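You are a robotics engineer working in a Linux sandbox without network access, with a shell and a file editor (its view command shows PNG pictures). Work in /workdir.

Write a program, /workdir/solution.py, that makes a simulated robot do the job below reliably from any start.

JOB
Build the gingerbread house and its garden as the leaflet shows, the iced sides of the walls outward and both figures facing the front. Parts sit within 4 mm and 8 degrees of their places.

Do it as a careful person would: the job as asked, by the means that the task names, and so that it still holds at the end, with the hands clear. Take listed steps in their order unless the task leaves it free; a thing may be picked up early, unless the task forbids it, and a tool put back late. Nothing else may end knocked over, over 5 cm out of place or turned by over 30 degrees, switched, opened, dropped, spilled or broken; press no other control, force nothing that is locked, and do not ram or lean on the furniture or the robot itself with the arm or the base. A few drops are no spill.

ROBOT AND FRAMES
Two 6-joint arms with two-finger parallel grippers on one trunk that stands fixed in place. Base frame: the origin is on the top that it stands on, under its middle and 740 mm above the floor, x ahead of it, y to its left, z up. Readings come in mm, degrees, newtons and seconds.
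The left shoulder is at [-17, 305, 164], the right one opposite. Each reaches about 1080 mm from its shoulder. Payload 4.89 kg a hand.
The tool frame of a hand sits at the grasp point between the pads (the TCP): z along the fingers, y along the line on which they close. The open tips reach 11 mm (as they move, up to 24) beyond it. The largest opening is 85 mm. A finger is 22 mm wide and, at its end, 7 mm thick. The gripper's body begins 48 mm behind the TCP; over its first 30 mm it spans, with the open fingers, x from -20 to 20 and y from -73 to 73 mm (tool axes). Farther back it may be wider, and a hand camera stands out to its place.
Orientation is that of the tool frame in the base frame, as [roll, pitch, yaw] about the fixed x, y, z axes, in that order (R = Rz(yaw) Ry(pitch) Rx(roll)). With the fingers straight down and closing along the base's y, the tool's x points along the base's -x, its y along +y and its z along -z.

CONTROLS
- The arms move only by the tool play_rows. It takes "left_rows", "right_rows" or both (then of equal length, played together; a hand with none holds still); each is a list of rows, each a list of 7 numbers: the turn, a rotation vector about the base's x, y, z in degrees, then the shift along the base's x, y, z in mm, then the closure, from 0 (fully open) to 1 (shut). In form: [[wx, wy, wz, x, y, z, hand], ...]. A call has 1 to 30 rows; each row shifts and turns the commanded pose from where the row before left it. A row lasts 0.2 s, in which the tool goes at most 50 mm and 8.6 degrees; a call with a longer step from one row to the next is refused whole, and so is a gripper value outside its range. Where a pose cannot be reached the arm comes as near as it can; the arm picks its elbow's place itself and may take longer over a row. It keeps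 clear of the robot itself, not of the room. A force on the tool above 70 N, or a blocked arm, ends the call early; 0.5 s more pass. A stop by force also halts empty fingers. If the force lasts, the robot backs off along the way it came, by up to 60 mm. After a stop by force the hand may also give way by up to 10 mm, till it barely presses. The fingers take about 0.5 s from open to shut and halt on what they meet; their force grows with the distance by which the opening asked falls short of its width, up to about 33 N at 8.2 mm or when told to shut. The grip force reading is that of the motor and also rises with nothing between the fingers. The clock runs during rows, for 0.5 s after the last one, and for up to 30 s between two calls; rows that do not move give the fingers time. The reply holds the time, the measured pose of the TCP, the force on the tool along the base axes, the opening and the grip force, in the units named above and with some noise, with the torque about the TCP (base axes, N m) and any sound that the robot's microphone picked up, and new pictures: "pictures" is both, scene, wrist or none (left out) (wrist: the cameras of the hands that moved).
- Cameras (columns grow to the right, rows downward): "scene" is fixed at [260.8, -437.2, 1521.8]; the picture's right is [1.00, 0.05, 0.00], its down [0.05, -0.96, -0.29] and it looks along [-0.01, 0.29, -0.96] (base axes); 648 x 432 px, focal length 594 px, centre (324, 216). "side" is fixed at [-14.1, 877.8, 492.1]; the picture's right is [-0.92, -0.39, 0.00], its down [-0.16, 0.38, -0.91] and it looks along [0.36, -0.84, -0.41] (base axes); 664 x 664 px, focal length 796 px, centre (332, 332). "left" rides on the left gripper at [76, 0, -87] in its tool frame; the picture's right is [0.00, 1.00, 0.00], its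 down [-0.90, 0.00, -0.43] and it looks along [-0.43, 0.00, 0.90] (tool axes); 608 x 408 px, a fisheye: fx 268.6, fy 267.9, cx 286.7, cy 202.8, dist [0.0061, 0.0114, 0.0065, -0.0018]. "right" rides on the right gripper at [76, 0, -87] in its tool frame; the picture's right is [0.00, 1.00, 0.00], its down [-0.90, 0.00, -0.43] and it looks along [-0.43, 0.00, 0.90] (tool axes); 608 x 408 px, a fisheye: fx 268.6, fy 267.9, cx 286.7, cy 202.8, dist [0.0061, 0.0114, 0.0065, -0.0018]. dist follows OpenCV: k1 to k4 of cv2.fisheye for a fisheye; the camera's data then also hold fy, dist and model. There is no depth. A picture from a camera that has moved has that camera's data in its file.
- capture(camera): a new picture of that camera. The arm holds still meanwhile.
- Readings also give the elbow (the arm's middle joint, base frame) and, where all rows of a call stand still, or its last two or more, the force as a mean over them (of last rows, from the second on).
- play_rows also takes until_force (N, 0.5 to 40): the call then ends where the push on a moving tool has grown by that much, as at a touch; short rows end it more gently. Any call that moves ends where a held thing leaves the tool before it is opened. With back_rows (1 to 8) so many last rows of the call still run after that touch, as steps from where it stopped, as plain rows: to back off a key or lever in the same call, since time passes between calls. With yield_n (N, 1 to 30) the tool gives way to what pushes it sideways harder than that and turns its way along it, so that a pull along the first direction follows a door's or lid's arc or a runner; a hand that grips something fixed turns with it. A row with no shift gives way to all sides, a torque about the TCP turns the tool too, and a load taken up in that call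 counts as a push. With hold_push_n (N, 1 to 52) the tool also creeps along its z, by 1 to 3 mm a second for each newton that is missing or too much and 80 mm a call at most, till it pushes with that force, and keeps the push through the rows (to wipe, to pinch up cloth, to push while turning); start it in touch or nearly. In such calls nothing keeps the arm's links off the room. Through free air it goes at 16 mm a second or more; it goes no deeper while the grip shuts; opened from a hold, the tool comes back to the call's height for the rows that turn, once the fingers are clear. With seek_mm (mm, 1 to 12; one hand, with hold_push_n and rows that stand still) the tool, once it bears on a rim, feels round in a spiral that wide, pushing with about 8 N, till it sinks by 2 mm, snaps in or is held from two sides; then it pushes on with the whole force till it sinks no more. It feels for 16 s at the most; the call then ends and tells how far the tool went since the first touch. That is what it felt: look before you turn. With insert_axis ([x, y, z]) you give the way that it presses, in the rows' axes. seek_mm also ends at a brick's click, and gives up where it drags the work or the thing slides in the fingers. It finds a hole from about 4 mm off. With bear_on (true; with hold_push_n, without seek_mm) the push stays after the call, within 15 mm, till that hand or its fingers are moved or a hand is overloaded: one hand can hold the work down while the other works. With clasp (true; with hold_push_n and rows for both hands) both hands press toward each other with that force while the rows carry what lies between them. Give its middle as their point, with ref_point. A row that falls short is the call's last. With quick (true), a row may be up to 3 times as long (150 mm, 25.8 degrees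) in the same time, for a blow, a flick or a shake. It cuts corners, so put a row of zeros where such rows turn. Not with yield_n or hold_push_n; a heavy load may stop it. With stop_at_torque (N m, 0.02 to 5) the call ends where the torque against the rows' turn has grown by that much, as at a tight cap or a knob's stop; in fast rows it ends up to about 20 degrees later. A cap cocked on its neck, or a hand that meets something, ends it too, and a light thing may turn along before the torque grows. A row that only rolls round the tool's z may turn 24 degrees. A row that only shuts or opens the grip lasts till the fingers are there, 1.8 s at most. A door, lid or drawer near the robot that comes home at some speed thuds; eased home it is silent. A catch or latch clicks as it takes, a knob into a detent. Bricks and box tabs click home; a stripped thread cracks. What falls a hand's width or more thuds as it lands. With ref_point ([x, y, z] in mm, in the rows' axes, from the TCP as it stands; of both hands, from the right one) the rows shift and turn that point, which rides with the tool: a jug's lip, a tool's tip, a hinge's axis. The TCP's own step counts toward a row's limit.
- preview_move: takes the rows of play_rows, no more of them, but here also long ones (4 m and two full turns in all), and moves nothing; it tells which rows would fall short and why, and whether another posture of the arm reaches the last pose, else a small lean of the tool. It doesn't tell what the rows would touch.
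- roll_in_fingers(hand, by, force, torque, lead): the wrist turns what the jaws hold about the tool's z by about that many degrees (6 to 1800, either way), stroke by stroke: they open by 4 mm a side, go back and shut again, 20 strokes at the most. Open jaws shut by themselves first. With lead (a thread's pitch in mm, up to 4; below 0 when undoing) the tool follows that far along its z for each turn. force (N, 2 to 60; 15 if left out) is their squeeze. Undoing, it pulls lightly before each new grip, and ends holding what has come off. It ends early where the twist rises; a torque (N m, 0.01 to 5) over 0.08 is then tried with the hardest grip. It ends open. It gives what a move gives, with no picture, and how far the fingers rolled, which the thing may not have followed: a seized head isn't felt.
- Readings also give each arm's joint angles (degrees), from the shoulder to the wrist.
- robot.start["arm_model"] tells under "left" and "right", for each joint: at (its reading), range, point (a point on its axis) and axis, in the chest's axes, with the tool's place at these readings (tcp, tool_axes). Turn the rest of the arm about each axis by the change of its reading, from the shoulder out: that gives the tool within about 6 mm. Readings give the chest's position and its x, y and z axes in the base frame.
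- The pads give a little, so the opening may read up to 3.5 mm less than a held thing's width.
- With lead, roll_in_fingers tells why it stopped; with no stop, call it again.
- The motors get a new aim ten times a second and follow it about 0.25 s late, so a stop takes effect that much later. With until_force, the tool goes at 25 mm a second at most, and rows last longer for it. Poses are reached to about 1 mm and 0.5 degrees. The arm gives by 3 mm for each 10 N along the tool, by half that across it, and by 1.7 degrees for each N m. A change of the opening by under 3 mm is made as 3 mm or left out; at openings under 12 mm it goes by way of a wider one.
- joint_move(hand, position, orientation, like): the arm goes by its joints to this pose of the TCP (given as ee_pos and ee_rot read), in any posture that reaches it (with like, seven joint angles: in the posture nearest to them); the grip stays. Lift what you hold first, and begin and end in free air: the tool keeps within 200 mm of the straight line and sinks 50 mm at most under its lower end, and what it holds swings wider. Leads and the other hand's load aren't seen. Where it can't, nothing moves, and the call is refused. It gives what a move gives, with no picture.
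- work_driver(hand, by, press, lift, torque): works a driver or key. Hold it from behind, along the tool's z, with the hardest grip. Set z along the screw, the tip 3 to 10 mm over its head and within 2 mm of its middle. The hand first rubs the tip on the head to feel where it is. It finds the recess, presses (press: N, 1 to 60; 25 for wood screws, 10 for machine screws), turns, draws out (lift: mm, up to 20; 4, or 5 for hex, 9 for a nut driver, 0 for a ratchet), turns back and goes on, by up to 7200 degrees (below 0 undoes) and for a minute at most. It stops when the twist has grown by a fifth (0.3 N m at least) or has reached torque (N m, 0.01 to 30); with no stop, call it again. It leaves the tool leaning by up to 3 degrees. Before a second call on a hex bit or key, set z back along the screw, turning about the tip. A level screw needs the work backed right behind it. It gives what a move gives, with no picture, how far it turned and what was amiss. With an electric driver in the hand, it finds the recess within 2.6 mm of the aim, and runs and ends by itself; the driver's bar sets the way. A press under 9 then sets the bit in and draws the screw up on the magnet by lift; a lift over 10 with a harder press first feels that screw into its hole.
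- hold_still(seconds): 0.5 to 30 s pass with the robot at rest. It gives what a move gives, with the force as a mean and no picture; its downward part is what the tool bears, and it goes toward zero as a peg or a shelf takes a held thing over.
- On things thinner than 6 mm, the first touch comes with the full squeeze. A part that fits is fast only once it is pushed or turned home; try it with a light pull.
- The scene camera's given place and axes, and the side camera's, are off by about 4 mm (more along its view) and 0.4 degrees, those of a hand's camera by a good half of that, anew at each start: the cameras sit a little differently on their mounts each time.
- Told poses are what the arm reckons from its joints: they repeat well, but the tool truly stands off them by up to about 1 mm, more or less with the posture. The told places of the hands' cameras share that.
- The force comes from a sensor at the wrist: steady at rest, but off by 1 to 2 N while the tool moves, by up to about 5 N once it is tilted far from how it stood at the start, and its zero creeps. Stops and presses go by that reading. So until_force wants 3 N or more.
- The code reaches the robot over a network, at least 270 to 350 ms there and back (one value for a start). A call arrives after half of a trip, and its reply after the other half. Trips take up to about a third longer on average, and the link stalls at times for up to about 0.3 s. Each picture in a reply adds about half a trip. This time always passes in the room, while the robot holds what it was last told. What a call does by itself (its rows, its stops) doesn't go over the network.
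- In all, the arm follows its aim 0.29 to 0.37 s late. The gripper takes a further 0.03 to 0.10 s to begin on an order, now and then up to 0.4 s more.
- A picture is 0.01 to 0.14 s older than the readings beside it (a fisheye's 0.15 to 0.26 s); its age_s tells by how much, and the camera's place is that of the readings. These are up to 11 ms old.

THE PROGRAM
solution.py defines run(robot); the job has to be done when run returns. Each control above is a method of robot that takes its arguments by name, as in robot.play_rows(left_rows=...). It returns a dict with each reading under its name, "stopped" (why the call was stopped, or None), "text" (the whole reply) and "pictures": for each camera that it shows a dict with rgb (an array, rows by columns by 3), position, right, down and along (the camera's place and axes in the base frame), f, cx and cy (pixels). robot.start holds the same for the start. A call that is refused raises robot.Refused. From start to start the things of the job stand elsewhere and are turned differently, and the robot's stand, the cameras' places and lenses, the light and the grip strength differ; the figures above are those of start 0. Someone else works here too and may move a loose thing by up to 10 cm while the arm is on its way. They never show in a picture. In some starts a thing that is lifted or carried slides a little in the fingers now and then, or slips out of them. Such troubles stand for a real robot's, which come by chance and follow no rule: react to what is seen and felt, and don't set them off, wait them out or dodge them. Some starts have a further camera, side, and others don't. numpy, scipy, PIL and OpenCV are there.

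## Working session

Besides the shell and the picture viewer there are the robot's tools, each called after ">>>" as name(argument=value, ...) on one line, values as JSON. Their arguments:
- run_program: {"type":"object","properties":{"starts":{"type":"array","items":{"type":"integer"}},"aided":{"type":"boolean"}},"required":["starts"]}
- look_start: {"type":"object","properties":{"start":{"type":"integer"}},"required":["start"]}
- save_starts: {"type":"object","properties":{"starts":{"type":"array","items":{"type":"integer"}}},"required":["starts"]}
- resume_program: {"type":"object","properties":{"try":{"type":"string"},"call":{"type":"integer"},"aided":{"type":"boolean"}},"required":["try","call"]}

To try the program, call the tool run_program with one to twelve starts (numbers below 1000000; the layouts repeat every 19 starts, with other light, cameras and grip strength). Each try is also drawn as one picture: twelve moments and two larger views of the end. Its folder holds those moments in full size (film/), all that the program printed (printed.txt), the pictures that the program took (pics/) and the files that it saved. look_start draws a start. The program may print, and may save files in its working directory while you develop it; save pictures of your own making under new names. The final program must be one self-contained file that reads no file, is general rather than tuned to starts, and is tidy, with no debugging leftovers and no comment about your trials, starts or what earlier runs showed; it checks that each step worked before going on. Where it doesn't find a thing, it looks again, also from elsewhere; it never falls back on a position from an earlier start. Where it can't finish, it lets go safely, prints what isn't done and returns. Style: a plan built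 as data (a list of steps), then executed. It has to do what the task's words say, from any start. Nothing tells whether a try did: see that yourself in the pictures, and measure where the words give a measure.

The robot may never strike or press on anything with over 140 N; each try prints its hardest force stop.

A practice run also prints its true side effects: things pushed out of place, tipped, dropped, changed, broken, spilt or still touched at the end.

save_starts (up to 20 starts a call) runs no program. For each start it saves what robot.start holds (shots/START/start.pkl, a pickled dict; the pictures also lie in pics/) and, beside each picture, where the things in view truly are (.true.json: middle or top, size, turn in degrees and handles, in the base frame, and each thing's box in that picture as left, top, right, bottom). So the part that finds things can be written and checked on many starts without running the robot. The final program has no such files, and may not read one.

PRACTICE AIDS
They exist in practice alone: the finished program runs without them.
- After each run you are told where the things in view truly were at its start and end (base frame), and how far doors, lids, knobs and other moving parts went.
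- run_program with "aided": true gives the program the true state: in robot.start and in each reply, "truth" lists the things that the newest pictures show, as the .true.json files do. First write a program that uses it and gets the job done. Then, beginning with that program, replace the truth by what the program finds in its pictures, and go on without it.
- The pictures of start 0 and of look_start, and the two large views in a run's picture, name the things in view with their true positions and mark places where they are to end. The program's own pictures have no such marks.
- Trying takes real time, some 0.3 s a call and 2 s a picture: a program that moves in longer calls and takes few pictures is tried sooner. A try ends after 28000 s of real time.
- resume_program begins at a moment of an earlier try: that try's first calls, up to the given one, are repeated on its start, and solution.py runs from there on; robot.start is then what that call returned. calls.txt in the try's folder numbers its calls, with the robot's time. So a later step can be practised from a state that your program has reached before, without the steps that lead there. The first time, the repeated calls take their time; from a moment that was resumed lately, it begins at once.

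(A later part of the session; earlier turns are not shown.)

```bash
cd /workdir; cat src/60_scene.py; cat dev/fake.py; cat dev/why.py; cat dev/lolli3.py
```

```text
# ----------------------------------------------------------------------------
# The scene: what stands where, and how it is found
# ----------------------------------------------------------------------------

HAND_SLOP = (0.35, 0.35, 0.35, 0.08, 0.08, 0.08)
MOUNT_PLAY = (3, 3, 3, 0.2, 0.2, 0.2)
LEVEL_PLAY = (10, 10, 0, 0, 0, 5)
LOOSE_PLAY = (5, 5, 5, 8, 8, 8)
NUDGE = (1.5, 1.5, 0.1, 0.03, 0.03, 0.6)
SURVEY_HEIGHT = 480.0
SURVEY_SPOTS = [(280, 430, 0), (280, -230, 0), (380, 0, 180), (380, 190, 180)]


def ray_from(azimuth, elevation):
    return -pose(pitch=-elevation, yaw=azimuth)[:3, 0]


SIGHT_RAYS = np.array([ray_from(a, e) for e in (22, 33, 45, 58, 72) for a in range(0, 360, 15)])
VANTAGES = np.array(list(itertools.product(range(len(SIGHT_RAYS)), (190, 225, 270, 320), range(0, 360, 45), (14, 24))))
VANTAGE_TOOLS = np.array([facing(np.zeros(3), SIGHT_RAYS[index], *rest) for index, *rest in VANTAGES])


def part_of(kind, local=None, parent=None):
    return Body(kind.name, kind.shape, local, parent, kind)


class Scene:
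    def __init__(self, robot):
        self.bodies = []
        self.arms = left, right = Arm(robot, "left", self.bodies), Arm(robot, "right", self.bodies)
        left.other, right.other = right, left
        self.random = np.random.default_rng(0)
        self.board = Body("board", board_shape())
        self.leaflet = Body("leaflet", leaflet_shape())
        self.trays = {side: Body("tray", tray_shape(side)) for side in (-1, 1)}
        self.parts, self.unsure = [], set()
        for side, tray in self.trays.items():
            racked = {"gable": GABLE, "wall": WALL, "forked": FORKED, "pointed": POINTED, "fence": FENCE,
                      "figure": SNOWMAN if side > 0 else MAN}
            self.parts += [part_of(racked[name], pose(side * x, y, TRAY_TOP), tray) for name, (x, y, _) in RACKS.items()]
        self.parts += map(part_of, (ROOF, ROOF, STICK, ORANGE_LOLLIPOP, PURPLE_LOLLIPOP))

    def measure(self, views, play, also=(), reaches=(7, 4, 2.5, 1.5)):
        """Fits the frames in `play`, and the hands with them; the bodies in `also` are matched, too."""
        hands = {frame: HAND_SLOP for frame in [*(view.hand for view in views), *(arm.hand for arm in self.arms)]}
        return fit(views, self.bodies, [body for body in [*play, *also] if body.shape], {**hands, **play}, reaches)

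    def ground_near(self, part):
        return {body: NUDGE for body in (self.board, *self.trays.values()) if norm(body.world[:2, 3] - part.world[:2, 3]) < 220}

    def overview(self, spread):
        """Pictures of the whole table from above, taken by the hands that are empty."""
        views = []
        for x, y, roll in SURVEY_SPOTS:
            target = self.random.normal([x, y, 0], [spread, spread, 0])
            goal = facing(target, unit(self.random.normal(-UP, spread / 300)), SURVEY_HEIGHT - spread, roll)
            for arm in sorted(self.arms, key=lambda arm: arm.side * (100 - y)):
                displace = spread > 0 or not arm.other.load
                if not arm.load and arm.room(joints_at(arm.side, goal, JOINT_RESERVE), WIDE_OPEN, alone=displace)[0] > 0:
                    arm.travel(goal)
                    arm.open_to(WIDE_OPEN)
                    views.append(arm.look())
                    arm.open_to(AJAR)
                    break
        return views

    def seek(self, views, body):
        """Searches the pictures for the body: first where such a thing is likeliest, then everywhere."""
        area, facing_robot = WORK_AREA.copy(), (-132, -47)
        if body.kind:
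            rests = [raised(rest, level) for rest in body.kind.rests for level in (0, TRAY_TOP, RAIL_TOP - 4)]
            return search(views, self.bodies, body, rests, LOOSE_PLAY)
        if body is self.leaflet:
            area[0, 0] = 300
        elif body is not self.board:
            area[int(body is self.trays[1]), 1] = self.board.world[1, 3]
        likeliest = [] if body is self.board else [(facing_robot, area)]
        return any(search(views, self.bodies, body, [pose()], LEVEL_PLAY, *where)
                   for where in [*likeliest, ((0, 360), WORK_AREA)])

    def survey(self, views):
        """Brings all that isn't in a hand up to date from these pictures. Returns what is not found."""
        lost = []
        held = [arm.load for arm in self.arms]
        for body in [self.board, *self.trays.values(), self.leaflet, *self.parts]:
            if body in held or body.chain()[-1] in lost:
                continue
            known, before = body in self.bodies, Body(body.name, local=body.local, parent=body.parent)
            if known:
                play = np.multiply(body.kind.play, 0.5) if body.kind else np.multiply(NUDGE, 3)
                missing = fit(views, self.bodies, [body], {body: play})[body].missing
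                if missing or body.kind:
                    body.local = before.local
                if not missing:
                    continue
            newcomers = [other for other in family_of(body, self.parts) if other not in self.bodies]
            self.bodies += newcomers
            self.unsure.add(body)
            found = self.seek(views, body)
            if known and body.kind:
                if body.shape.alike(body.world, before.world, 8, 12):
                    body.local, body.parent = before.local, before.parent
            elif not found:
                lost.append(body)
                self.bodies[:] = [other for other in self.bodies if other not in newcomers]
                if body is self.board:
                    break
            elif body is self.board:
                mounts = {arm.mount: MOUNT_PLAY for arm in self.arms if arm.mount.local is CAMERA_MOUNT}
                fit(views, self.bodies, [body], {body: np.multiply(NUDGE, 2), **mounts})
        return lost

    def take_stock(self):
        """Looks the table over, from new places as long as something is not found. Returns the last pictures."""
        unknown = Body("unknown", Shape([block((260, 800), (-700, 700), (0, 275), ROOM)]), pose())
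        for spread in (0, 30, 50):
            self.bodies += [] if self.leaflet in self.bodies else [unknown]
            try:
                views = self.overview(spread)
            finally:
                self.bodies[:] = [body for body in self.bodies if body is not unknown]
            lost = self.survey(views) if views else [self.board]
            if not lost:
                break
        for body in lost:
            if not body.kind:
                raise Setback(f"the {body.name} is not to be found")
        return views

    def calibrate(self, views):
        """Finds how the cameras sit on the hands, from close pictures of the board."""
        corners = apply(self.board.world, list(itertools.product((-110, 0, 110), (-80, 0, 80), [RAIL_TOP + 2])))
        for arm in self.arms:
            arm.other.park(joints_at(arm.side, facing(corners.mean(0), -UP, 250, 0)))
            close = []
            for _ in range(3):
                close += self.watch(arm, corners, close)
            views = views + close
        for _ in range(2):
            things = {body: np.multiply(NUDGE, 2) for body in (self.board, *self.trays.values())}
            hands = {view.hand: HAND_SLOP for view in views}
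            fit(views, self.bodies, things, {**things, **hands, **{arm.mount: MOUNT_PLAY for arm in self.arms}})

    def sight(self, points, views, blockers, subject):
        """How much each of the sight rays tells of the points, besides what the given pictures show."""
        middle = points.mean(0)
        toward = unit(middle - 230 * SIGHT_RAYS[:, None] - points).reshape(-1, 3)
        origins = np.tile(points, (len(SIGHT_RAYS), 1)) + 5 * toward
        along = toward @ blockers[:, :3].T - (toward * origins).sum(1)[:, None]
        beside = (blockers[:, :3] ** 2).sum(1) - 2 * origins @ blockers[:, :3].T + (origins ** 2).sum(1)[:, None] - along ** 2
        clear = ~((along > 0) & (along < 200) & (beside < blockers[:, 3] ** 2)).any(1)
        for body in self.bodies:
            if body is not subject:
                clear &= body.shape.cast(apply(inv(body.world), origins), toward @ body.world[:3, :3])[0] > 230
        taken = [unit(middle - view.camera[:3, 3]) for view in views]
        worth = []
        for ray, seen in zip(SIGHT_RAYS, clear.reshape(len(SIGHT_RAYS), -1)):
            offsets = np.cross(points - middle, ray) * seen[:, None]
            spread = np.linalg.svd(offsets, compute_uv=False) @ [1, 2, 0] * math.sqrt(seen.mean())
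            worth.append(spread * min([0.8, *(norm(np.cross(ray, other)) for other in taken)]))
        return np.array(worth) / (max(worth) + 1e-9)

    def watch(self, arm, points, views=(), busy=()):
        """Looks at the points from a new side, clear of the poses that the other hand will be `busy` in.

        Returns a list with the picture, or an empty one if there is no place to look from."""
        tools = VANTAGE_TOOLS.copy()
        tools[:, :3, 3] += points.mean(0)
        joints = joints_at(arm.side, tools, JOINT_RESERVE)
        index, distance, _, _ = VANTAGES.T
        score = self.sight(points, views, arm.other.balls(), arm.other.load)[index] * (185 / distance) ** 0.7
        score *= (1 - np.abs(joints - arm.joints).max(1) / 1200) * np.interp(joints[:, 0], [50, 90], [1, 0.5])
        order = np.argsort(-score)[:np.count_nonzero(score > 0)]
        others = np.vstack([arm.other.joints, *(joints_at(arm.other.side, tool) for tool in busy)])
        others = others[~np.isnan(others[:, 0])]

        def free():
            for batch in np.array_split(order, len(order) // 80 + 1):
                batch = batch[arm.room_to_other(joints[batch], others) > TRAVEL_ROOM]
                yield from batch[arm.room(joints[batch]) > TRAVEL_ROOM + 6][:2]

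        for choice in itertools.islice(free(), 6):
            if (way := arm.route(joints[choice])) is not None:
                arm.follow(way)
                return [arm.look()]
        return []

    def inspect(self, part):
        """Finds from close pictures just how a loose part lies, and which face it shows."""
        views = []
        for arm in sorted(self.arms, key=lambda arm: -arm.side * part.world[1, 3]):
            for attempt in range(3):
                if len(views) < min(attempt + 1, 2) and not arm.load:
                    if attempt > len(views):
                        arm.other.park()
                    views += self.watch(arm, apply(part.world, part.shape.outline), views)
        if not views:
            return
        middle = pose(*part.shape.middle)
        jolts = self.random.normal(0, LOOSE_PLAY, (8, 6)) * np.linspace(0, 1.3, 8)[:, None]
        starts = [(part.local @ pose(yaw=flip) @ middle @ twisted(jolt) @ inv(middle), flip / 90) for jolt in jolts for flip in (0, 180)]
        settle(views, self.bodies, part, part, starts, LOOSE_PLAY)
        if self.measure(views, {**self.ground_near(part), part: part.kind.play})[part].missing:
            self.bodies.remove(part)
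            raise Setback(f"the {part.name} is not where it seemed to be")
        self.unsure.remove(part)


# planning-only test: true world = stored survey, vision stubbed
exec(open('/workdir/dev/lib.py').read())
def heading(T): return np.degrees(np.arctan2(T[1,0],T[0,0]))
class Fake:
    class Refused(Exception): pass
    def __init__(s,n):
        s.start=pickle.load(open(f'/workdir/shots/{n}/start.pkl','rb')); s.r=dict(s.start); s.T={h:pose(*s.r[h+'_ee_pos'],*s.r[h+'_ee_rot']) for h in('left','right')}; s.rows=0; s.B=None; s.carry=0; s.high=0
    def play_rows(s,**kw):
        for h,sd in (('left',1),('right',-1)):
            for row in kw.get(h+'_rows',[]):
                assert norm(row[:3])<8.6 and norm(row[3:6])<50,row
                s.T[h][:3,:3]=Rotation.from_rotvec(row[:3],degrees=True).as_matrix()@s.T[h][:3,:3]; s.T[h][:3,3]+=row[3:6]; s.rows+=1
                s.r[h+'_grip_width']=float(np.interp(row[6],[0,.5,.7,.9,1],[85.2,42.4,25.1,8.9,0])); s.r[h+'_grasp_force']=5.0
                if s.B and s.B.arms[sd<0].load: s.carry+=norm(row[3:6]); s.high=max(s.high,s.T[h][2,3])
            s.r[h+'_ee_pos']=s.T[h][:3,3].copy(); s.r[h+'_ee_rot']=Rotation.from_matrix(s.T[h][:3,:3]).as_euler('xyz',degrees=True); s.r[h+'_joint angles']=np.insert(joints_at(sd,s.T[h])[0],2,0)
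        s.rows+=4
        return {**s.r,'stopped':None}
    def capture(s,camera): return s.start
def fit(views,bodies,shown,play,*a,**k): return {b:Match(90,100) for b in shown}
def settle(*a): pass
View.depth_of=lambda s,b:None
def fake_survey(self,views):
    if self.board in self.bodies: return []
    S=pickle.load(open(f'/workdir/tmp/surv{N}.pkl','rb')); g=lambda n:[T for m,T in S if m==n]
    self.board.local,=g('board'); self.leaflet.local,=g('leaflet'); self.trays[1].local,self.trays[-1].local=g('tray')
    for p,T in zip(self.parts[-5:],g('roof')+g('stick')+g('lolli')):
        p.local=T
        if p.kind is ROOF: p.local=pose(*T[:2,3],8,yaw=heading(T))
        if p.kind is STICK: p.local=pose(*T[:2,3],13.7,yaw=heading(T))
        if p.kind.grips[0].ball and T[2,2]<0.7:
            on=any((np.abs(apply(inv(t.world),T[:3,3])[:2])<[116,111]).all() for t in self.trays.values()); p.local=T.copy(); p.local[2,3]=18.5 if on else 10.5
    self.bodies+=[self.board,self.leaflet,*self.trays.values(),*self.parts]; self.unsure|=set(self.parts[-5:]); return []
Scene.survey=fake_survey
_pick=Builder.pick; _set=Builder.set_down; _watch=Scene.watch
def pick(self,arm,part,grip,hold):
    F.B=self; F.carry=F.high=0; g=part.kind.grips.index(grip); OUT.append(f'{part.name[:4]}{"/"+str(g) if g else ""}:{arm.name[0].upper()}{tilt_of(part.world@hold):.0f}'); _pick(self,arm,part,grip,hold)
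def set_down(self,arm,step):
    _set(self,arm,step); OUT[-1]+=f'>{tilt_of(arm.tool):.0f}'+('*' if step not in PLAN else '')+(f'[{F.carry:.0f},{F.high:.0f}]' if VERB or F.carry>700 or F.high>260 else '')
def watch(self,arm,points,*a,**k):
    v=_watch(self,arm,points,*a,**k)
    if not v: OUT.append('(NOVIEW)')
    elif VERB: d=v[0].camera[:3,3]-points.mean(0); OUT.append(f'(d{norm(d):.0f} e{np.degrees(np.arcsin(d[2]/norm(d))):.0f})')
    return v
Builder.pick=pick; Builder.set_down=set_down; Scene.watch=watch
TRIES=3
if __name__=='__main__':
  VERB='-v' in sys.argv
  for N in [int(a) for a in sys.argv[1:] if a!='-v']:
    F=Fake(N); OUT=[]; t=time.time()
    run(F)
    print(N,f'sim {F.rows*.2:.0f}s cpu {time.time()-t:.0f}',*OUT,flush=True)
__name__='x'; exec(open('/workdir/dev/fake.py').read())
def world(n,upto):
    global N,F,OUT,VERB
    N=n; F=Fake(N); OUT=[]; VERB=False; B=Builder(F); B.survey([]); F.B=B
    for st in PLAN[:upto]:
        p=min(B.spares(st.kind),key=lambda p:norm(p.world[:3,3]-(B.board.world@st.place)[:3,3])); p.put(B.board.world@st.place,B.board)
    return B
if len(sys.argv)>2 and sys.argv[0].endswith('why.py'):
  for n,k in zip(sys.argv[1::2],sys.argv[2::2]):
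    B=world(int(n),int(k)); st=PLAN[int(k)]
    for part in B.spares(st.kind):
        print(n,st.name,show6(part.world),'place',show6(B.board.world@st.place))
        for arm,grip in itertools.product(B.arms,part.kind.grips):
            holds,costs=grip.holds_for(part.world); T=part.world@holds
            j=joints_at(arm.side,approach_stroke(T)).reshape(4,-1,6); ok=~np.isnan(j).any((0,2))
            r=arm.room(j[0],grip.opening,alone=True)
            a=B.stroke_costs(arm,approach_stroke(T),grip.opening)<np.inf; l=B.stroke_costs(arm,lift_stroke(T),grip.width,[part])<np.inf
            pc=B.place_costs(arm,st,part,grip,holds[a&l][:60]).min(1)<np.inf if (a&l).any() else []
            print('  ',arm.name,part.kind.grips.index(grip),'n',len(holds),'ik',ok.sum(),'best room',r[ok].max().round(1) if ok.any() else None,'approach',a.sum(),'lift',l.sum(),'both',(a&l).sum(),'goal tilts',np.percentile(tilt_of(B.board.world@st.place@holds[a&l]),[0,50]).round() if (a&l).any() else '','place',np.sum(pc))
__name__='x'; exec(open('/workdir/dev/why.py').read())
rg=np.random.default_rng(0)
def sample(part,n,depth):
    R=Rotation.random(n*4,random_state=1).as_matrix(); R=R[R[:,2,2]<-0.3][:n]
    T=np.tile(np.eye(4),(len(R),1,1)); T[:,:3,:3]=R
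    off=rg.uniform(-8,8,len(R)); c=np.c_[off,0*off,np.full(len(R),finger_reach(21)-depth)]
    T[:,:3,3]=part.world[:3,3]-np.einsum('nij,nj->ni',R,c)
    return T,off
for n,k in ((1,13),(7,13),(13,13),(5,14),(7,14),(8,14),(10,14),(0,14),(1,14)):
  for clear in (0,1):
    B=world(n,k); part=B.spares(PLAN[k].kind)[0]
    if clear: B.bodies[:]=[b for b in B.bodies if b.kind is not FENCE]
    out=[]
    for depth in (4,2.5):
      T,off=sample(part,6000,depth)
      best=(-9,)
      for arm in B.arms:
        j=joints_at(arm.side,np.array([T,backed(T,12),backed(T,36),backed(T,70),raised(T,20)])).reshape(5,-1,6); ok=np.flatnonzero(~np.isnan(j).any((0,2)))
        if not len(ok): continue
        hb=hand_balls(27); others=[b for b in B.bodies]
        r=np.concatenate([room_among(carried(T[b],hb),others) for b in np.array_split(ok,len(ok)//300+1)])
        top=ok[np.argsort(-r)[:150]]
        r=np.min([arm.room(j[s,top],27,alone=True,ignore=[part] if s==4 else []) for s in range(5)],axis=0); i=top[r.argmax()]
        best=max(best,(round(r.max(),1),arm.name[0],'tilt',round(tilt_of(T[i])),'roll',round(np.degrees(np.arcsin(T[i,2,1]))),'off',round(off[i],1),'n',(r>0.8).sum()))
      out.append(' '.join(map(str,best)))
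    print(n,k,'clear' if clear else '     ',*out,sep=' | ',flush=True)
```

```bash
cd /workdir; cat src/40_robot.py; cat dev/rec.py; cat dev/ed.py; cat dev/lib.py
```

```text
# ----------------------------------------------------------------------------
# The robot: kinematics, and rows of (x, y, z, radius) balls that stand for its parts
# ----------------------------------------------------------------------------

SHOULDER = np.array([60.0, 420.0, 164.0])
UPPER_ARM, FOREARM, WRIST_OFFSET, WRIST_LINK, HAND_LENGTH = 425.0, 392.0, 134.0, 100.0, 242.0
JOINT_LOW = np.array([-166.0, -91.0, 14.0, -61.0, 16.0, -168.0])
JOINT_HIGH = np.array([166.0, 106.0, 158.4, 268.0, 164.0, 168.0])
JOINT_RESERVE = np.array([6.0, 6.0, 2.0, 6.0, 6.0, 6.0])  # kept in planning, for corrections on the way
CAMERA_MOUNT = pose(76, 0, -87.4, -25.5, 0, 90)
PARKS = np.array([(-58.0, -26, 102, 76, 90, -58), (0, -40, 95, 55, 90, 0), (70, -25, 75, 50, 90, 0)])
WIDE_OPEN, AJAR = 85.0, 23.0


def about(axis, degrees):
    """A stack of rotation matrices about one axis."""
    c, s = np.cos(np.radians(degrees)), np.sin(np.radians(degrees))
    R = np.tile(np.eye(3), (len(c), 1, 1))
    i, j = (axis + 1) % 3, (axis + 2) % 3
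    R[:, i, i], R[:, i, j], R[:, j, i], R[:, j, j] = c, -s, s, c
    return R


def joints_at(side, tools, reserve=0.0):
    """Joint angles for a stack of tool poses; not a number where a pose is out of reach."""
    mirror = np.diag([1.0, side, 1.0, 1.0])
    tools = mirror @ np.reshape(tools, (-1, 4, 4)) @ mirror
    wrist = tools[:, :3, 3] - HAND_LENGTH * tools[:, :3, 2] - SHOULDER
    with np.errstate(invalid="ignore"):
        swing = np.degrees(np.arctan2(wrist[:, 1], wrist[:, 0]) + np.arcsin(WRIST_OFFSET / norm(wrist[:, :2])))
        swing = (swing + 180) % 360 - 180
        back = about(2, -swing)
        R, wrist = back @ tools[:, :3, :3], np.einsum("kij,kj->ki", back, wrist)
        lean, bend = np.degrees(np.arctan2(-R[:, 0, 2], -R[:, 2, 2])), np.degrees(np.arccos(-R[:, 1, 2]))
        wrist = wrist - WRIST_LINK * about(1, lean)[:, :, 0]
        elbow = np.arccos((wrist[:, 0] ** 2 + wrist[:, 2] ** 2 - UPPER_ARM ** 2 - FOREARM ** 2) / (2 * UPPER_ARM * FOREARM))
        lift = np.arctan2(wrist[:, 0], wrist[:, 2]) - np.arctan2(FOREARM * np.sin(elbow), UPPER_ARM + FOREARM * np.cos(elbow))
        rest = about(0, 90 - bend) @ about(1, -lean) @ R @ FINGERS_DOWN[:3, :3]
        lift, elbow, roll = np.degrees([lift, elbow, np.arctan2(rest[:, 1, 0], rest[:, 0, 0])])
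        joints = np.stack([-swing, lift, elbow, lift + elbow - lean, bend, roll], axis=1)
        joints[~((joints > JOINT_LOW + reserve) & (joints < JOINT_HIGH - reserve)).all(1)] = np.nan
    return joints


def skeleton(side, joints):
    """The corner points of the arm, from its foot to its hand, and the tool's pose, for a stack of joint angles."""
    swing, lift, elbow, wrist, bend, roll = np.reshape(joints, (-1, 6)).T
    plane = about(2, -swing)
    across = plane[:, :, 1]
    leaned = plane @ about(1, lift + elbow - wrist)
    R = leaned @ about(0, bend - 90) @ about(2, roll) @ FINGERS_DOWN[:3, :3]
    links = [0 * across + SHOULDER * [1, 1, 0], 0 * across + SHOULDER * UP, -138 * across,
             UPPER_ARM * (plane @ about(1, lift))[:, :, 2], 131 * across,
             FOREARM * (plane @ about(1, lift + elbow))[:, :, 2], (7 - WRIST_OFFSET) * across,
             WRIST_LINK * leaned[:, :, 0], 115 * R[:, :, 2]]
    points = np.cumsum(np.stack(links, axis=1), axis=1)
    tools = np.tile(np.eye(4), (len(R), 1, 1))
    tools[:, :3, :3], tools[:, :3, 3] = R, points[:, -2] + HAND_LENGTH * R[:, :, 2]
    mirror = np.diag([1.0, side, 1.0, 1.0])
    return points * [1, side, 1], mirror @ tools @ mirror


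def rod(a, b, radius, count):
    return np.c_[np.linspace(a, b, count), np.full(count, radius)]


def carried(poses, balls):
    """The balls, riding with each of a stack of poses."""
    centres = balls[:, :3] @ np.swapaxes(poses[:, :3, :3], 1, 2) + poses[:, None, :3, 3]
    return np.concatenate([centres, np.broadcast_to(balls[:, 3:], (*centres.shape[:2], 1))], axis=2)


LINK_RADII = np.array([72.0, 72.0, 56.0, 68.0, 50.0, 52.0, 52.0, 46.0])
LINK_COUNTS = np.array([4, 4, 12, 4, 12, 4, 4, 5])
LINK_OF_BALL = np.repeat(np.arange(8), LINK_COUNTS)
ALONG_LINK = np.concatenate([np.linspace(0, 1, count) for count in LINK_COUNTS])[:, None]
MAST = np.concatenate([rod((-70, 0, 60), (45, 0, 60), 45, 5), rod((-30, 0, 90), (-180, 0, 800), 26, 28),
                       rod((-130, -40, 850), (-130, 40, 850), 75, 3)])


def link_balls(points):
    centres = points[:, LINK_OF_BALL] * (1 - ALONG_LINK) + points[:, LINK_OF_BALL + 1] * ALONG_LINK
    return np.concatenate([centres, np.broadcast_to(LINK_RADII[LINK_OF_BALL, None], (*centres.shape[:2], 1))], axis=2)


def closure_for(opening):
    return float(np.interp(opening, [0, 8.9, 25.1, 42.4, 85.2], [1, 0.9, 0.7, 0.5, 0]))


@functools.lru_cache(maxsize=32)
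def hand_balls(opening):
    """The gripper and its camera in the tool frame."""
    half, tip = opening / 2, finger_reach(opening)
    finger = [rod((x, half + 3.5, tip - 3.5), (x, half + 3.5, tip - 34), 3.6, 7) for x in (-7.7, -2.6, 2.6, 7.7)]
    knee = np.interp(opening, [9, 25, 85], [56.5, 59.5, 66]), np.interp(opening, [9, 25, 85], [-65, -70, -88])
    for x in (-1, 1):
        finger += [rod((9.7 * x, half + 1.4, tip - 1.4), (9.7 * x, half + 5.6, tip - 1.4), 1.5, 2),
                   rod((3.5 * x, half + 7, tip - 12), (4 * x, half + 7, tip - 38), 6.5, 6),
                   rod((6 * x, half + 15, tip - 48), (6 * x, half + 24, tip - 51), 6.8, 3),
                   rod((6 * x, half + 26, tip - 55), (9 * x, *knee), 7.5, 8),
                   rod((12 * x, half + 8, tip - 47), (12 * x, 14, -58), 8.0, 5)]
    finger = np.concatenate(finger)
    return np.concatenate([finger, finger * [1, -1, 1, 1], rod((0, -48, -74), (0, 48, -74), 15, 2),
                           rod((0, -22, -72), (0, 22, -72), 24, 4), rod((0, 0, -108), (0, 0, -130), 42, 2),
                           rod((-38, 0, -94), (-38, 0, -112), 22, 2), rod((40, 0, -120), (68, 0, -112), 14, 3),
                           rod((78, -4, -99), (78, 4, -99), 22, 2)])


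def hand_bulk(opening):
    """A coarse and generous cover of the same."""
    return np.concatenate([rod((0, -opening / 2, -4), (0, opening / 2, -4), 27, 3), rod((0, -40, -62), (0, 40, -62), 38, 3),
                           rod((-15, 0, -105), (62, 0, -105), 42, 3)])


def room_among(balls, bodies, table=True, enough=30.0):
    """For each of a stack of sets of balls, the room that it keeps from the table and the bodies."""
    room = np.minimum((balls[..., 2] - balls[..., 3]).min(1), enough) if table else np.full(len(balls), enough)
    owner, balls = np.repeat(np.arange(len(balls)), balls.shape[1]), balls.reshape(-1, 4)

    def outside(points, box):
        return norm(np.maximum(np.maximum(box.low - points, points - box.high), 0))

    low = balls[:, 2] - balls[:, 3]
    for body in bodies:
        T = body.world
        index = np.flatnonzero(low < apply(T, body.shape.middle)[2] + body.shape.radius + enough)
        points = apply(inv(T), balls[index, :3])
        near = outside(points, body.shape) - balls[index, 3] < enough
        points, index = points[near], index[near]
        for solid in body.shape.solids if len(index) else ():
            if solid.hard:
                distance = outside(points, solid)
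                near = np.flatnonzero(distance - balls[index, 3] < room[owner[index]])
                beyond = (points[near] @ solid.planes[:, :3].T + solid.planes[:, 3]).max(1)
                np.minimum.at(room, owner[index[near]], np.maximum(distance[near], beyond) - balls[index[near], 3])
    return room


def room_between(these, those):
    """The same for two stacks of sets of balls."""
    offsets = these[:, :, None, :3] - those[:, None, :, :3]
    return (norm(offsets) - these[:, :, None, 3] - those[:, None, :, 3]).min((1, 2))




import pickle, time, traceback
np.set_printoptions(suppress=True, linewidth=200)
LOGF = None
def show6(T):
    return np.r_[T[:3,3],Rotation.from_matrix(T[:3,:3]).as_euler('xyz',degrees=True)].round(1)
def LOG(*a):
    print(f'[{len(REC.log)-1} p{REC.npic} t{REC.now:.0f}]', *a, file=LOGF, flush=True)
class Recorder:
    def __init__(self, robot):
        self._r = robot; self.Refused = robot.Refused; self.start = robot.start; self.log = [('start', {}, self.strip(robot.start))]; self.wall = {}; self.now = 0; self.npic = 0; self.states = []
    def strip(self, r):
        r = dict(r)
        if 'pictures' in r: r['pictures'] = {c: {k: v for k, v in p.items() if k != 'rgb'} for c, p in r['pictures'].items()}
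        return r
    def __getattr__(self, name):
        def call(**kw):
            t = time.time(); r = getattr(self._r, name)(**kw); self.log.append((name, kw, self.strip(r)))
            w = self.wall.setdefault(name, [0, 0]); w[0] += 1; w[1] += time.time() - t
            self.now = r.get('time', self.now); self.npic += len(r.get('pictures', {}))
            h = 'left' if 'left_rows' in kw else 'right'
            if r.get('stopped'): LOG('   stopped:', r['stopped'], r.get(h + '_ft_force'))
            elif 'until_force' in kw: LOG('   felt', r.get(h + '_ft_force'))
            for line in r.get('text', '').splitlines():
                if 'sound' in line.lower() or 'heard' in line.lower(): LOG('   ', line[:200])
            return r
        return call
def snapshot(self):
    return dict(call=len(REC.log) - 1, bodies=[(b.name, b.world.copy(), b.parent.name.replace('seat', 'hand') if b.parent else None) for b in self.bodies],
                mounts={a.name: a.mount.local for a in self.arms}, tools={a.name: a.tool for a in self.arms})
def _wrap(cls, name, after=None, before=None):
    f = getattr(cls, name, None)
    if f is None: return
    def g(self, *a, **k):
        t = time.process_time(); b = before(self, *a, **k) if before else None
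        r = f(self, *a, **k)
        if after: after(self, r, b, time.process_time() - t, *a, **k)
        return r
    setattr(cls, name, g)
def _m0(self, views, play, *a, **k): return {b: b.local for b in play}
def _m1(self, r, b, cpu, views, play, *a, **k):
    LOG('   fit', len(views), '; '.join(f'{x.name} {r[x].share:.2f}/{r[x].expected:.0f} {twist_of(inv(b[x]) @ x.local).round(1) if x in b else ""}' for x in r if r[x].expected > 8), f'cpu {cpu:.1f}')
    REC.states.append(snapshot(self))
_wrap(Scene, 'measure', _m1, _m0)
def _s1(self, r, b, cpu, *a, **k):
    LOG('survey lost', [x.name for x in r], f'cpu {cpu:.0f}'); REC.states.append(snapshot(self))
    for x in self.bodies:
        if not x.parent: LOG('      ', x.name, show6(x.world))
_wrap(Scene, 'survey', _s1)
_wrap(Scene, 'calibrate', lambda self, r, b, cpu, *a: LOG('mounts', [twist_of(inv(CAMERA_MOUNT) @ x.mount.local).round(2) for x in self.arms], 'board', show6(self.board.world)))
_wrap(Builder, 'carry_out', None, lambda self, step, *a: LOG('STEP', step.name, *a))
_wrap(Builder, 'pick', None, lambda self, arm, part, grip, hold: LOG('  pick', arm.name, part.name, show6(part.world), 'grip', part.kind.grips.index(grip), 'tilt %.0f' % tilt_of(part.world @ hold), 'tool in part', show6(hold)))
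def _d1(self, r, part, cpu, arm, step):
    off = min((twist_of(inv(step.place @ t) @ part.local) for t in part.shape.symmetries), key=lambda w: norm(w[3:]))
    LOG('  placed', step.name, 'off by', off.round(1))
_wrap(Builder, 'set_down', _d1, lambda self, arm, step: arm.load)
_wrap(Arm, 'open_to', lambda self, r, b, cpu, opening: self.force > 0.5 and LOG('   grip', round(opening, 2), '->', self.opening, self.force))
def _c1(self, r, b, cpu, arm, views, doubt):
    LOG('   held', 'doubt' if doubt else '', twist_of(inv(b) @ arm.seat.local).round(1), 'w', arm.opening, arm.force, 'on board', show6(inv(self.board.world) @ arm.load.world), f'cpu {cpu:.1f}')
_wrap(Builder, 'check_load', _c1, lambda self, arm, *a: arm.seat.local)
_wrap(Scene, 'inspect', lambda self, r, b, cpu, part: LOG('  inspected', part.name, show6(b), '->', show6(part.world), f'cpu {cpu:.0f}'), lambda self, part: part.world)
_wrap(Planner, 'choose', lambda self, r, b, cpu, *a, **k: LOG('  chose', r[0].name, show6(self.board.world @ r[0].place), 'cost %.1f' % r[1].cost, f'cpu {cpu:.0f}'))
_wrap(Builder, 'let_go', None, lambda self, arm: LOG('  let go'))
_init = Setback.__init__
def _si(self, *a): _init(self, *a); LOG('SETBACK', *a)
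Setback.__init__ = _si
_run = run
def run(robot):
    global REC, LOGF
    LOGF = open('log.txt', 'w'); REC = Recorder(robot); t = time.time()
    try:
        _run(REC)
    except Exception:
        print(traceback.format_exc()[-700:]); LOG(traceback.format_exc())
    finally:
        pickle.dump(REC.log, open('rec.pkl', 'wb')); pickle.dump(REC.states, open('states.pkl', 'wb'))
        LOG('wall %.0f cpu %.0f' % (time.time() - t, time.process_time()), {k: (v[0], round(v[1])) for k, v in REC.wall.items()})
def sub(path, old, new, count=1):
    s=open('/workdir/'+path).read(); assert s.count(old)>=1,(path,old)
    if count==1: assert s.count(old)==1,(path,old,s.count(old))
    open('/workdir/'+path,'w').write(s.replace(old,new))
def between(path, a, b, new):
    s=open('/workdir/'+path).read(); i=s.index(a); j=s.index(b,i) if b else len(s); open('/workdir/'+path,'w').write(s[:i]+new+s[j:])
import sys, json, glob, pickle, os, time
for f in sorted(glob.glob('/workdir/src/*.py')):
    exec(compile(open(f).read(), f, 'exec'))
def loadpic(path):
    d=json.load(open(path[:-4]+'.json')); d['rgb']=cv2.imread(path)[...,::-1].copy(); return d
def pics(run,cam=''):
    return sorted(glob.glob(f'{run}/pics/*{cam}.png'),key=lambda f:(int(os.path.basename(f).split('_')[0]),f))
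def save(path,rgb):
    k=min(1,1500/max(rgb.shape)); rgb=cv2.resize(rgb,None,fx=k,fy=k,interpolation=cv2.INTER_AREA) if k<1 else rgb
    cv2.imwrite(path,np.ascontiguousarray(np.clip(rgb,0,255).astype(np.uint8)[...,::-1]))
def grid(ims,n):
    h=max(i.shape[0] for i in ims); w=max(i.shape[1] for i in ims)
    ims=[np.pad(i,((0,h-i.shape[0]),(0,w-i.shape[1]),(0,0))) for i in ims]
    while len(ims)%n: ims.append(np.zeros_like(ims[0]))
    return np.vstack([np.hstack(ims[i:i+n]) for i in range(0,len(ims),n)])
def rect(view,T,x0,x1,y0,y1,res,step=10,plane='xy'):
    u,v=np.meshgrid(np.arange(x0,x1,res),np.arange(y1,y0,-res))
    P=np.stack([u,v,0*u],-1) if plane=='xy' else np.stack([u,0*u,v],-1)
    px=view.project(apply(T,P)).astype(np.float32)
    im=np.clip(cv2.remap(view.rgb,px[...,0],px[...,1],cv2.INTER_CUBIC),0,255).astype(np.uint8)
    if step:
        for x in range(int(np.ceil(x0/step))*step,int(x1),step):
            a=int(round((x-x0)/res)); cv2.putText(im,str(x),(a-10,12),0,0.33,(0,0,0),1)
            for y in range(int(np.floor(y1/step))*step,int(y0),-step): cv2.circle(im,(a,int(round((y1-y)/res))),1,(255,0,255),-1)
        for y in range(int(np.floor(y1/step))*step,int(y0),-step): cv2.putText(im,str(y),(2,int((y1-y)/res)+4),0,0.33,(0,0,0),1)
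    return im
def overlay(view,bodies,show,k=3,crop=True,spacing=3.0,pad=15):
    im=np.clip(cv2.resize(view.rgb,None,fx=k,fy=k,interpolation=cv2.INTER_CUBIC),0,255).astype(np.uint8); allp=[]
    for b in show:
        e=Edges(view,b,bodies,spacing); e.match(1.5); px,_=e.locate(); allp.append(px)
        for p,w,m in zip(px,e.weights,e.misses()):
            q=((p+0.5)*k-0.5)*16
            cv2.circle(im,(int(q[0]),int(q[1])),16,(0,200,0) if w>0 and abs(m)<0.6 else (255,255,0) if w>0 else (255,0,255),-1,cv2.LINE_AA,4)
    allp=np.concatenate(allp)
    if crop and len(allp):
        lo=np.maximum(allp.min(0)-pad,0).astype(int)*k; hi=(allp.max(0)+pad).astype(int)*k; im=im[lo[1]:hi[1],lo[0]:hi[0]]
    return im
def render(view,bodies,s=1):
    h,w=view.rgb.shape[:2]; px=np.stack(np.meshgrid(np.arange(0,w,s),np.arange(0,h,s)),-1).astype(float)
    return view.draw(bodies,px)[0]
def show6(T): 
    return np.r_[T[:3,3],Rotation.from_matrix(T[:3,:3]).as_euler('xyz',degrees=True)].round(2)
np.set_printoptions(suppress=True,linewidth=200)
def recorded(run):
    """the log of a run, with the pictures put back"""
    log=pickle.load(open(run+'/rec.pkl','rb'))
    for name,kw,r in log[1:]:
        pass
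    files=[f for f in pics(run)][len(log[0][2]['pictures']):]; k=0
    for name,kw,r in log[1:]:
        for c,p in r.get('pictures',{}).items():
            assert c in files[k],(c,files[k]); p['file']=files[k]; k+=1
    return log
def withrgb(p): return {**p,'rgb':cv2.imread(p['file'])[...,::-1].copy()}
class _R: pass
def views_of(run,mounts=None):
    log=recorded(run); rb=_R(); rb.start=log[0][2]; L,R=Arm(rb,'left',[]),Arm(rb,'right',[]); L.other,R.other=R,L; A={'left':L,'right':R}; V=[]
    for i,(name,kw,r) in enumerate(log[1:],1):
        if name=='capture':
            a=A[kw['camera']]; v=View(withrgb(r['pictures'][a.name]),a.hand,a.mount,np.concatenate([a.balls(),a.other.balls(),MAST])); v.call=i; V.append(v)
        for a in A.values():
            if a.name+'_ee_pos' in r and a.name+'_rows' in kw: a.read(r)
    return V,A,log
def survey_run(s): return glob.glob(f'/workdir/runs/00[45]_start{s}')[0]
def fixed_view(p,balls=None):
    u,_,vt=np.linalg.svd(np.array([p['right'],p['down'],p['along']]).T); T=np.eye(4); T[:3,:3]=u@vt; T[:3,3]=p['position']
    return View(p,Body('h',None,T),Body('m',None,np.eye(4)),MAST if balls is None else balls)
def shape_fit(P,make,items,names,reach=2.0,iters=3,extra=None,sigma=1.0):
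    """items: (view, body, bodies, make-args)"""
    extra=extra or {}
    for it in range(iters+1):
        cache={}
        for v,b,bodies,arg in items:
            if arg not in cache:
                S=make(P,*arg); shape=Shape(S)
                cache[arg]=shape,np.array([(np.concatenate([t.points[s.edges[:,:2]] for s,t in zip(S,make({**P,n:P[n]+0.01},*arg))])-shape.ends)/0.01 for n in names])
            b.shape=cache[arg][0]
        if it==iters: break
        col={b:len(names)+6*i for i,b in enumerate(extra)}; N=len(names)+6*len(extra); Js=[];rs=[];ws=[]
        for v,b,bodies,arg in items:
            D=cache[arg][1]; e=Edges(v,b,bodies,3.0); e.match(reach); sl=e.slopes()
            d=D[:,e.edge,0]*(1-e.fraction[:,None])+D[:,e.edge,1]*e.fraction[:,None]
            J=np.zeros((len(e.points),N)); J[:,:len(names)]=np.einsum('pnk,nk->np',d,sl[0][1][:,:3])
            for l,j in sl:
                if l in col: J[:,col[l]:col[l]+6]+=j
            Js.append(J);rs.append(e.misses());ws.append(e.weights)
        J=np.concatenate(Js);r=np.concatenate(rs);w=np.concatenate(ws); x=np.zeros(N)
        sp=np.maximum(np.concatenate([np.ones(len(names))*sigma,*extra.values()]),1e-4)
        for sc in (reach*.8,reach*.5,0.7,0.7):
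            ww=w/(1+((r+J@x)/sc)**2)**2
            x=np.linalg.solve(J.T@(J*ww[:,None])+np.diag(sp**-2.),-J.T@(ww*r))
        for i,n in enumerate(names): P[n]+=x[i]
        for b in extra: b.local=b.local@twisted(x[col[b]:col[b]+6])
    print('fit',len(r),(w>0).mean().round(2),np.median(np.abs((r+J@x)[w>0])).round(3),{k:round(float(P[k]),1) for k in names})
def run3_views(idx):
    run='/workdir/runs/003_start17'; log=json.load(open(run+'/log.json')); P=pics(run)[4:]
    M={'left':Body('m',None,CAMERA_MOUNT@pose(2.08,.27,-3,-.14,0,-.14)),'right':Body('m',None,CAMERA_MOUNT@pose(1.87,1.14,3.09,-.11,-.09,.13))}
    def tool(i,h):
        k=h[0].upper(); T=np.eye(4);T[:3,3]=log[i][k][0];T[:3,:3]=log[i][k][1];return T
    V=[]
    for i in idx:
        balls=np.concatenate([carried(tool(i,h)[None],hand_balls(log[i][h[0].upper()][2]))[0] for h in M]); h=log[i]['cam']
        V.append(View(loadpic(P[i]),Body('h',None,tool(i,h)),M[h],balls))
    return V
SHAPES=None
def state_bodies(st):
    global SHAPES
    if SHAPES is None:
        SHAPES={k.name:k for k in globals().values() if isinstance(k,Kind)}; SHAPES['board']=board_shape(); SHAPES['leaflet']=leaflet_shape(); SHAPES[1]=tray_shape(1); SHAPES[-1]=tray_shape(-1)
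    B=[]; nt=0
    for n,T,par in st['bodies']:
        if n=='tray': s=SHAPES[(-1,1)[nt]]; nt+=1
        else: s=SHAPES[n]
        b=Body(n,s.shape,T,None,s) if isinstance(s,Kind) else Body(n,s,T); b.par=par; B.append(b)
    return B
class Run:
    def __init__(s,name):
        s.dir=glob.glob(f'/workdir/runs/{name}')[0]; s.log=recorded(s.dir); s.states=pickle.load(open(s.dir+'/states.pkl','rb'))
    def state(s,call): return next((st for st in s.states if st['call']>=call),s.states[-1])
    def arms(s,call):
        rb=_R(); rb.start=s.log[0][2]; L,R=Arm(rb,'left',[]),Arm(rb,'right',[]); L.other,R.other=R,L; A={'left':L,'right':R}
        for name,kw,r in s.log[1:call+1]:
            for a in A.values():
                if a.name+'_ee_pos' in r and a.name+'_rows' in kw: a.read(r)
        return A
    def view(s,call):
        name,kw,r=s.log[call]; assert name=='capture',name; A=s.arms(call); a=A[kw['camera']]; st=s.state(call); a.mount.local=st['mounts'][a.name]
        for x in A.values():
            if gap(x.tool,st['tools'][x.name])[0]<3: x.hand.local=st['tools'][x.name]
        return View(withrgb(r['pictures'][a.name]),a.hand,a.mount,np.concatenate([a.balls(),a.other.balls(),MAST]))
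    def show(s,call,names,k=3,pad=15,near=None):
        v=s.view(call); B=state_bodies(s.state(call)); bd=next(b for b in B if b.name=='board')
        sel=[b for b in B if any(n in b.name for n in names) and (b.par in('hand','board') or b.name=='board' or near=='all')]
        return overlay(v,B,sel,k=k,pad=pad)
    def calls(s,a,b):
        for i in range(a,b+1):
            name,kw,r=s.log[i]
            if name=='capture': print(i,'capture',kw['camera'],r['pictures'][kw['camera']]['file'][-14:]); continue
            for h in('left','right'):
                if h+'_rows' in kw: print(i,h,len(kw[h+'_rows']),'t',r['time'],r[h+'_ee_pos'],r[h+'_ee_rot'],'w',r[h+'_grip_width'],'F',r[h+'_ft_force'],{k:v for k,v in kw.items() if 'rows' not in k} or '',(r['stopped'] or '')[:30])
def row_tools(T,rows):
    out=[]; T=T.copy()
    for row in rows:
        T=T.copy(); T[:3,:3]=Rotation.from_rotvec(row[:3],degrees=True).as_matrix()@T[:3,:3]; T[:3,3]+=row[3:6]; out.append(T)
    return np.array(out)
def best_faces(runs,name,side=-1,n=4,pars=('hand','board','tray',None),axis=1):
    """views that show a part's face best: (quality, run, call, index of body)"""
    out=[]
    for R in runs:
        for c,(nm,kw,r) in enumerate(R.log):
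            if nm!='capture': continue
            st=R.state(c)
            if st['call']-c>3 or st['call']<c: continue
            p=r['pictures'][kw['camera']]; eye=np.array(p['position'])
            for k,(bn,T,par) in enumerate(st['bodies']):
                if bn==name and par in pars:
                    d=eye-apply(T,[0,0,30] if axis==1 else [0,0,0]); 
                    if unit(-d)@p['along']>0.8: out.append((side*unit(d)@T[:3,axis]/norm(d)**2*1e4,R,c,k))
    return sorted(out,key=lambda o:-o[0])[:n]
def items_for(runs,name,limit={},pars=('board','tray'),dist=270,nominal=True,every=1,play=(0.6,0.3,0.2,0.3,0.1,0.3)):
    items=[]; extra={}
    for R in runs:
        shared={}
        for c,(nm,kw,r) in enumerate(R.log):
            if nm!='capture' or c>limit.get(R.dir.split('/')[-1],1e9): continue
            st=R.state(c)
            if st['call']-c>3 or st['call']<c: continue
            p=r['pictures'][kw['camera']]; eye=np.array(p['position']); v=None
            for k,(bn,T,par) in enumerate(st['bodies']):
                d=apply(T,[0,0,20])-eye
                if bn==name and par in pars and norm(d)<dist and unit(d)@p['along']>0.6:
                    if v is None:
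                        v=R.view(c); B=state_bodies(st); G=[b for b in B if b.name in('board','tray') and norm(b.world[:2,3]-T[:2,3])<200]
                        if G: fit([v],B,G,{v.hand:HAND_SLOP})
                    b=B[k]
                    if par=='board':
                        bd=next(x for x in B if x.name=='board'); s=min((s for s in PLAN if s.kind.name==name),key=lambda s:norm((bd.world@s.place)[:3,3]-T[:3,3]))
                        if nominal: b.local=bd.world@s.place
                    items.append((v,b,B,())); extra[b]=play
    items=items[::every]
    return items,{it[1]:extra[it[1]] for it in items}
```

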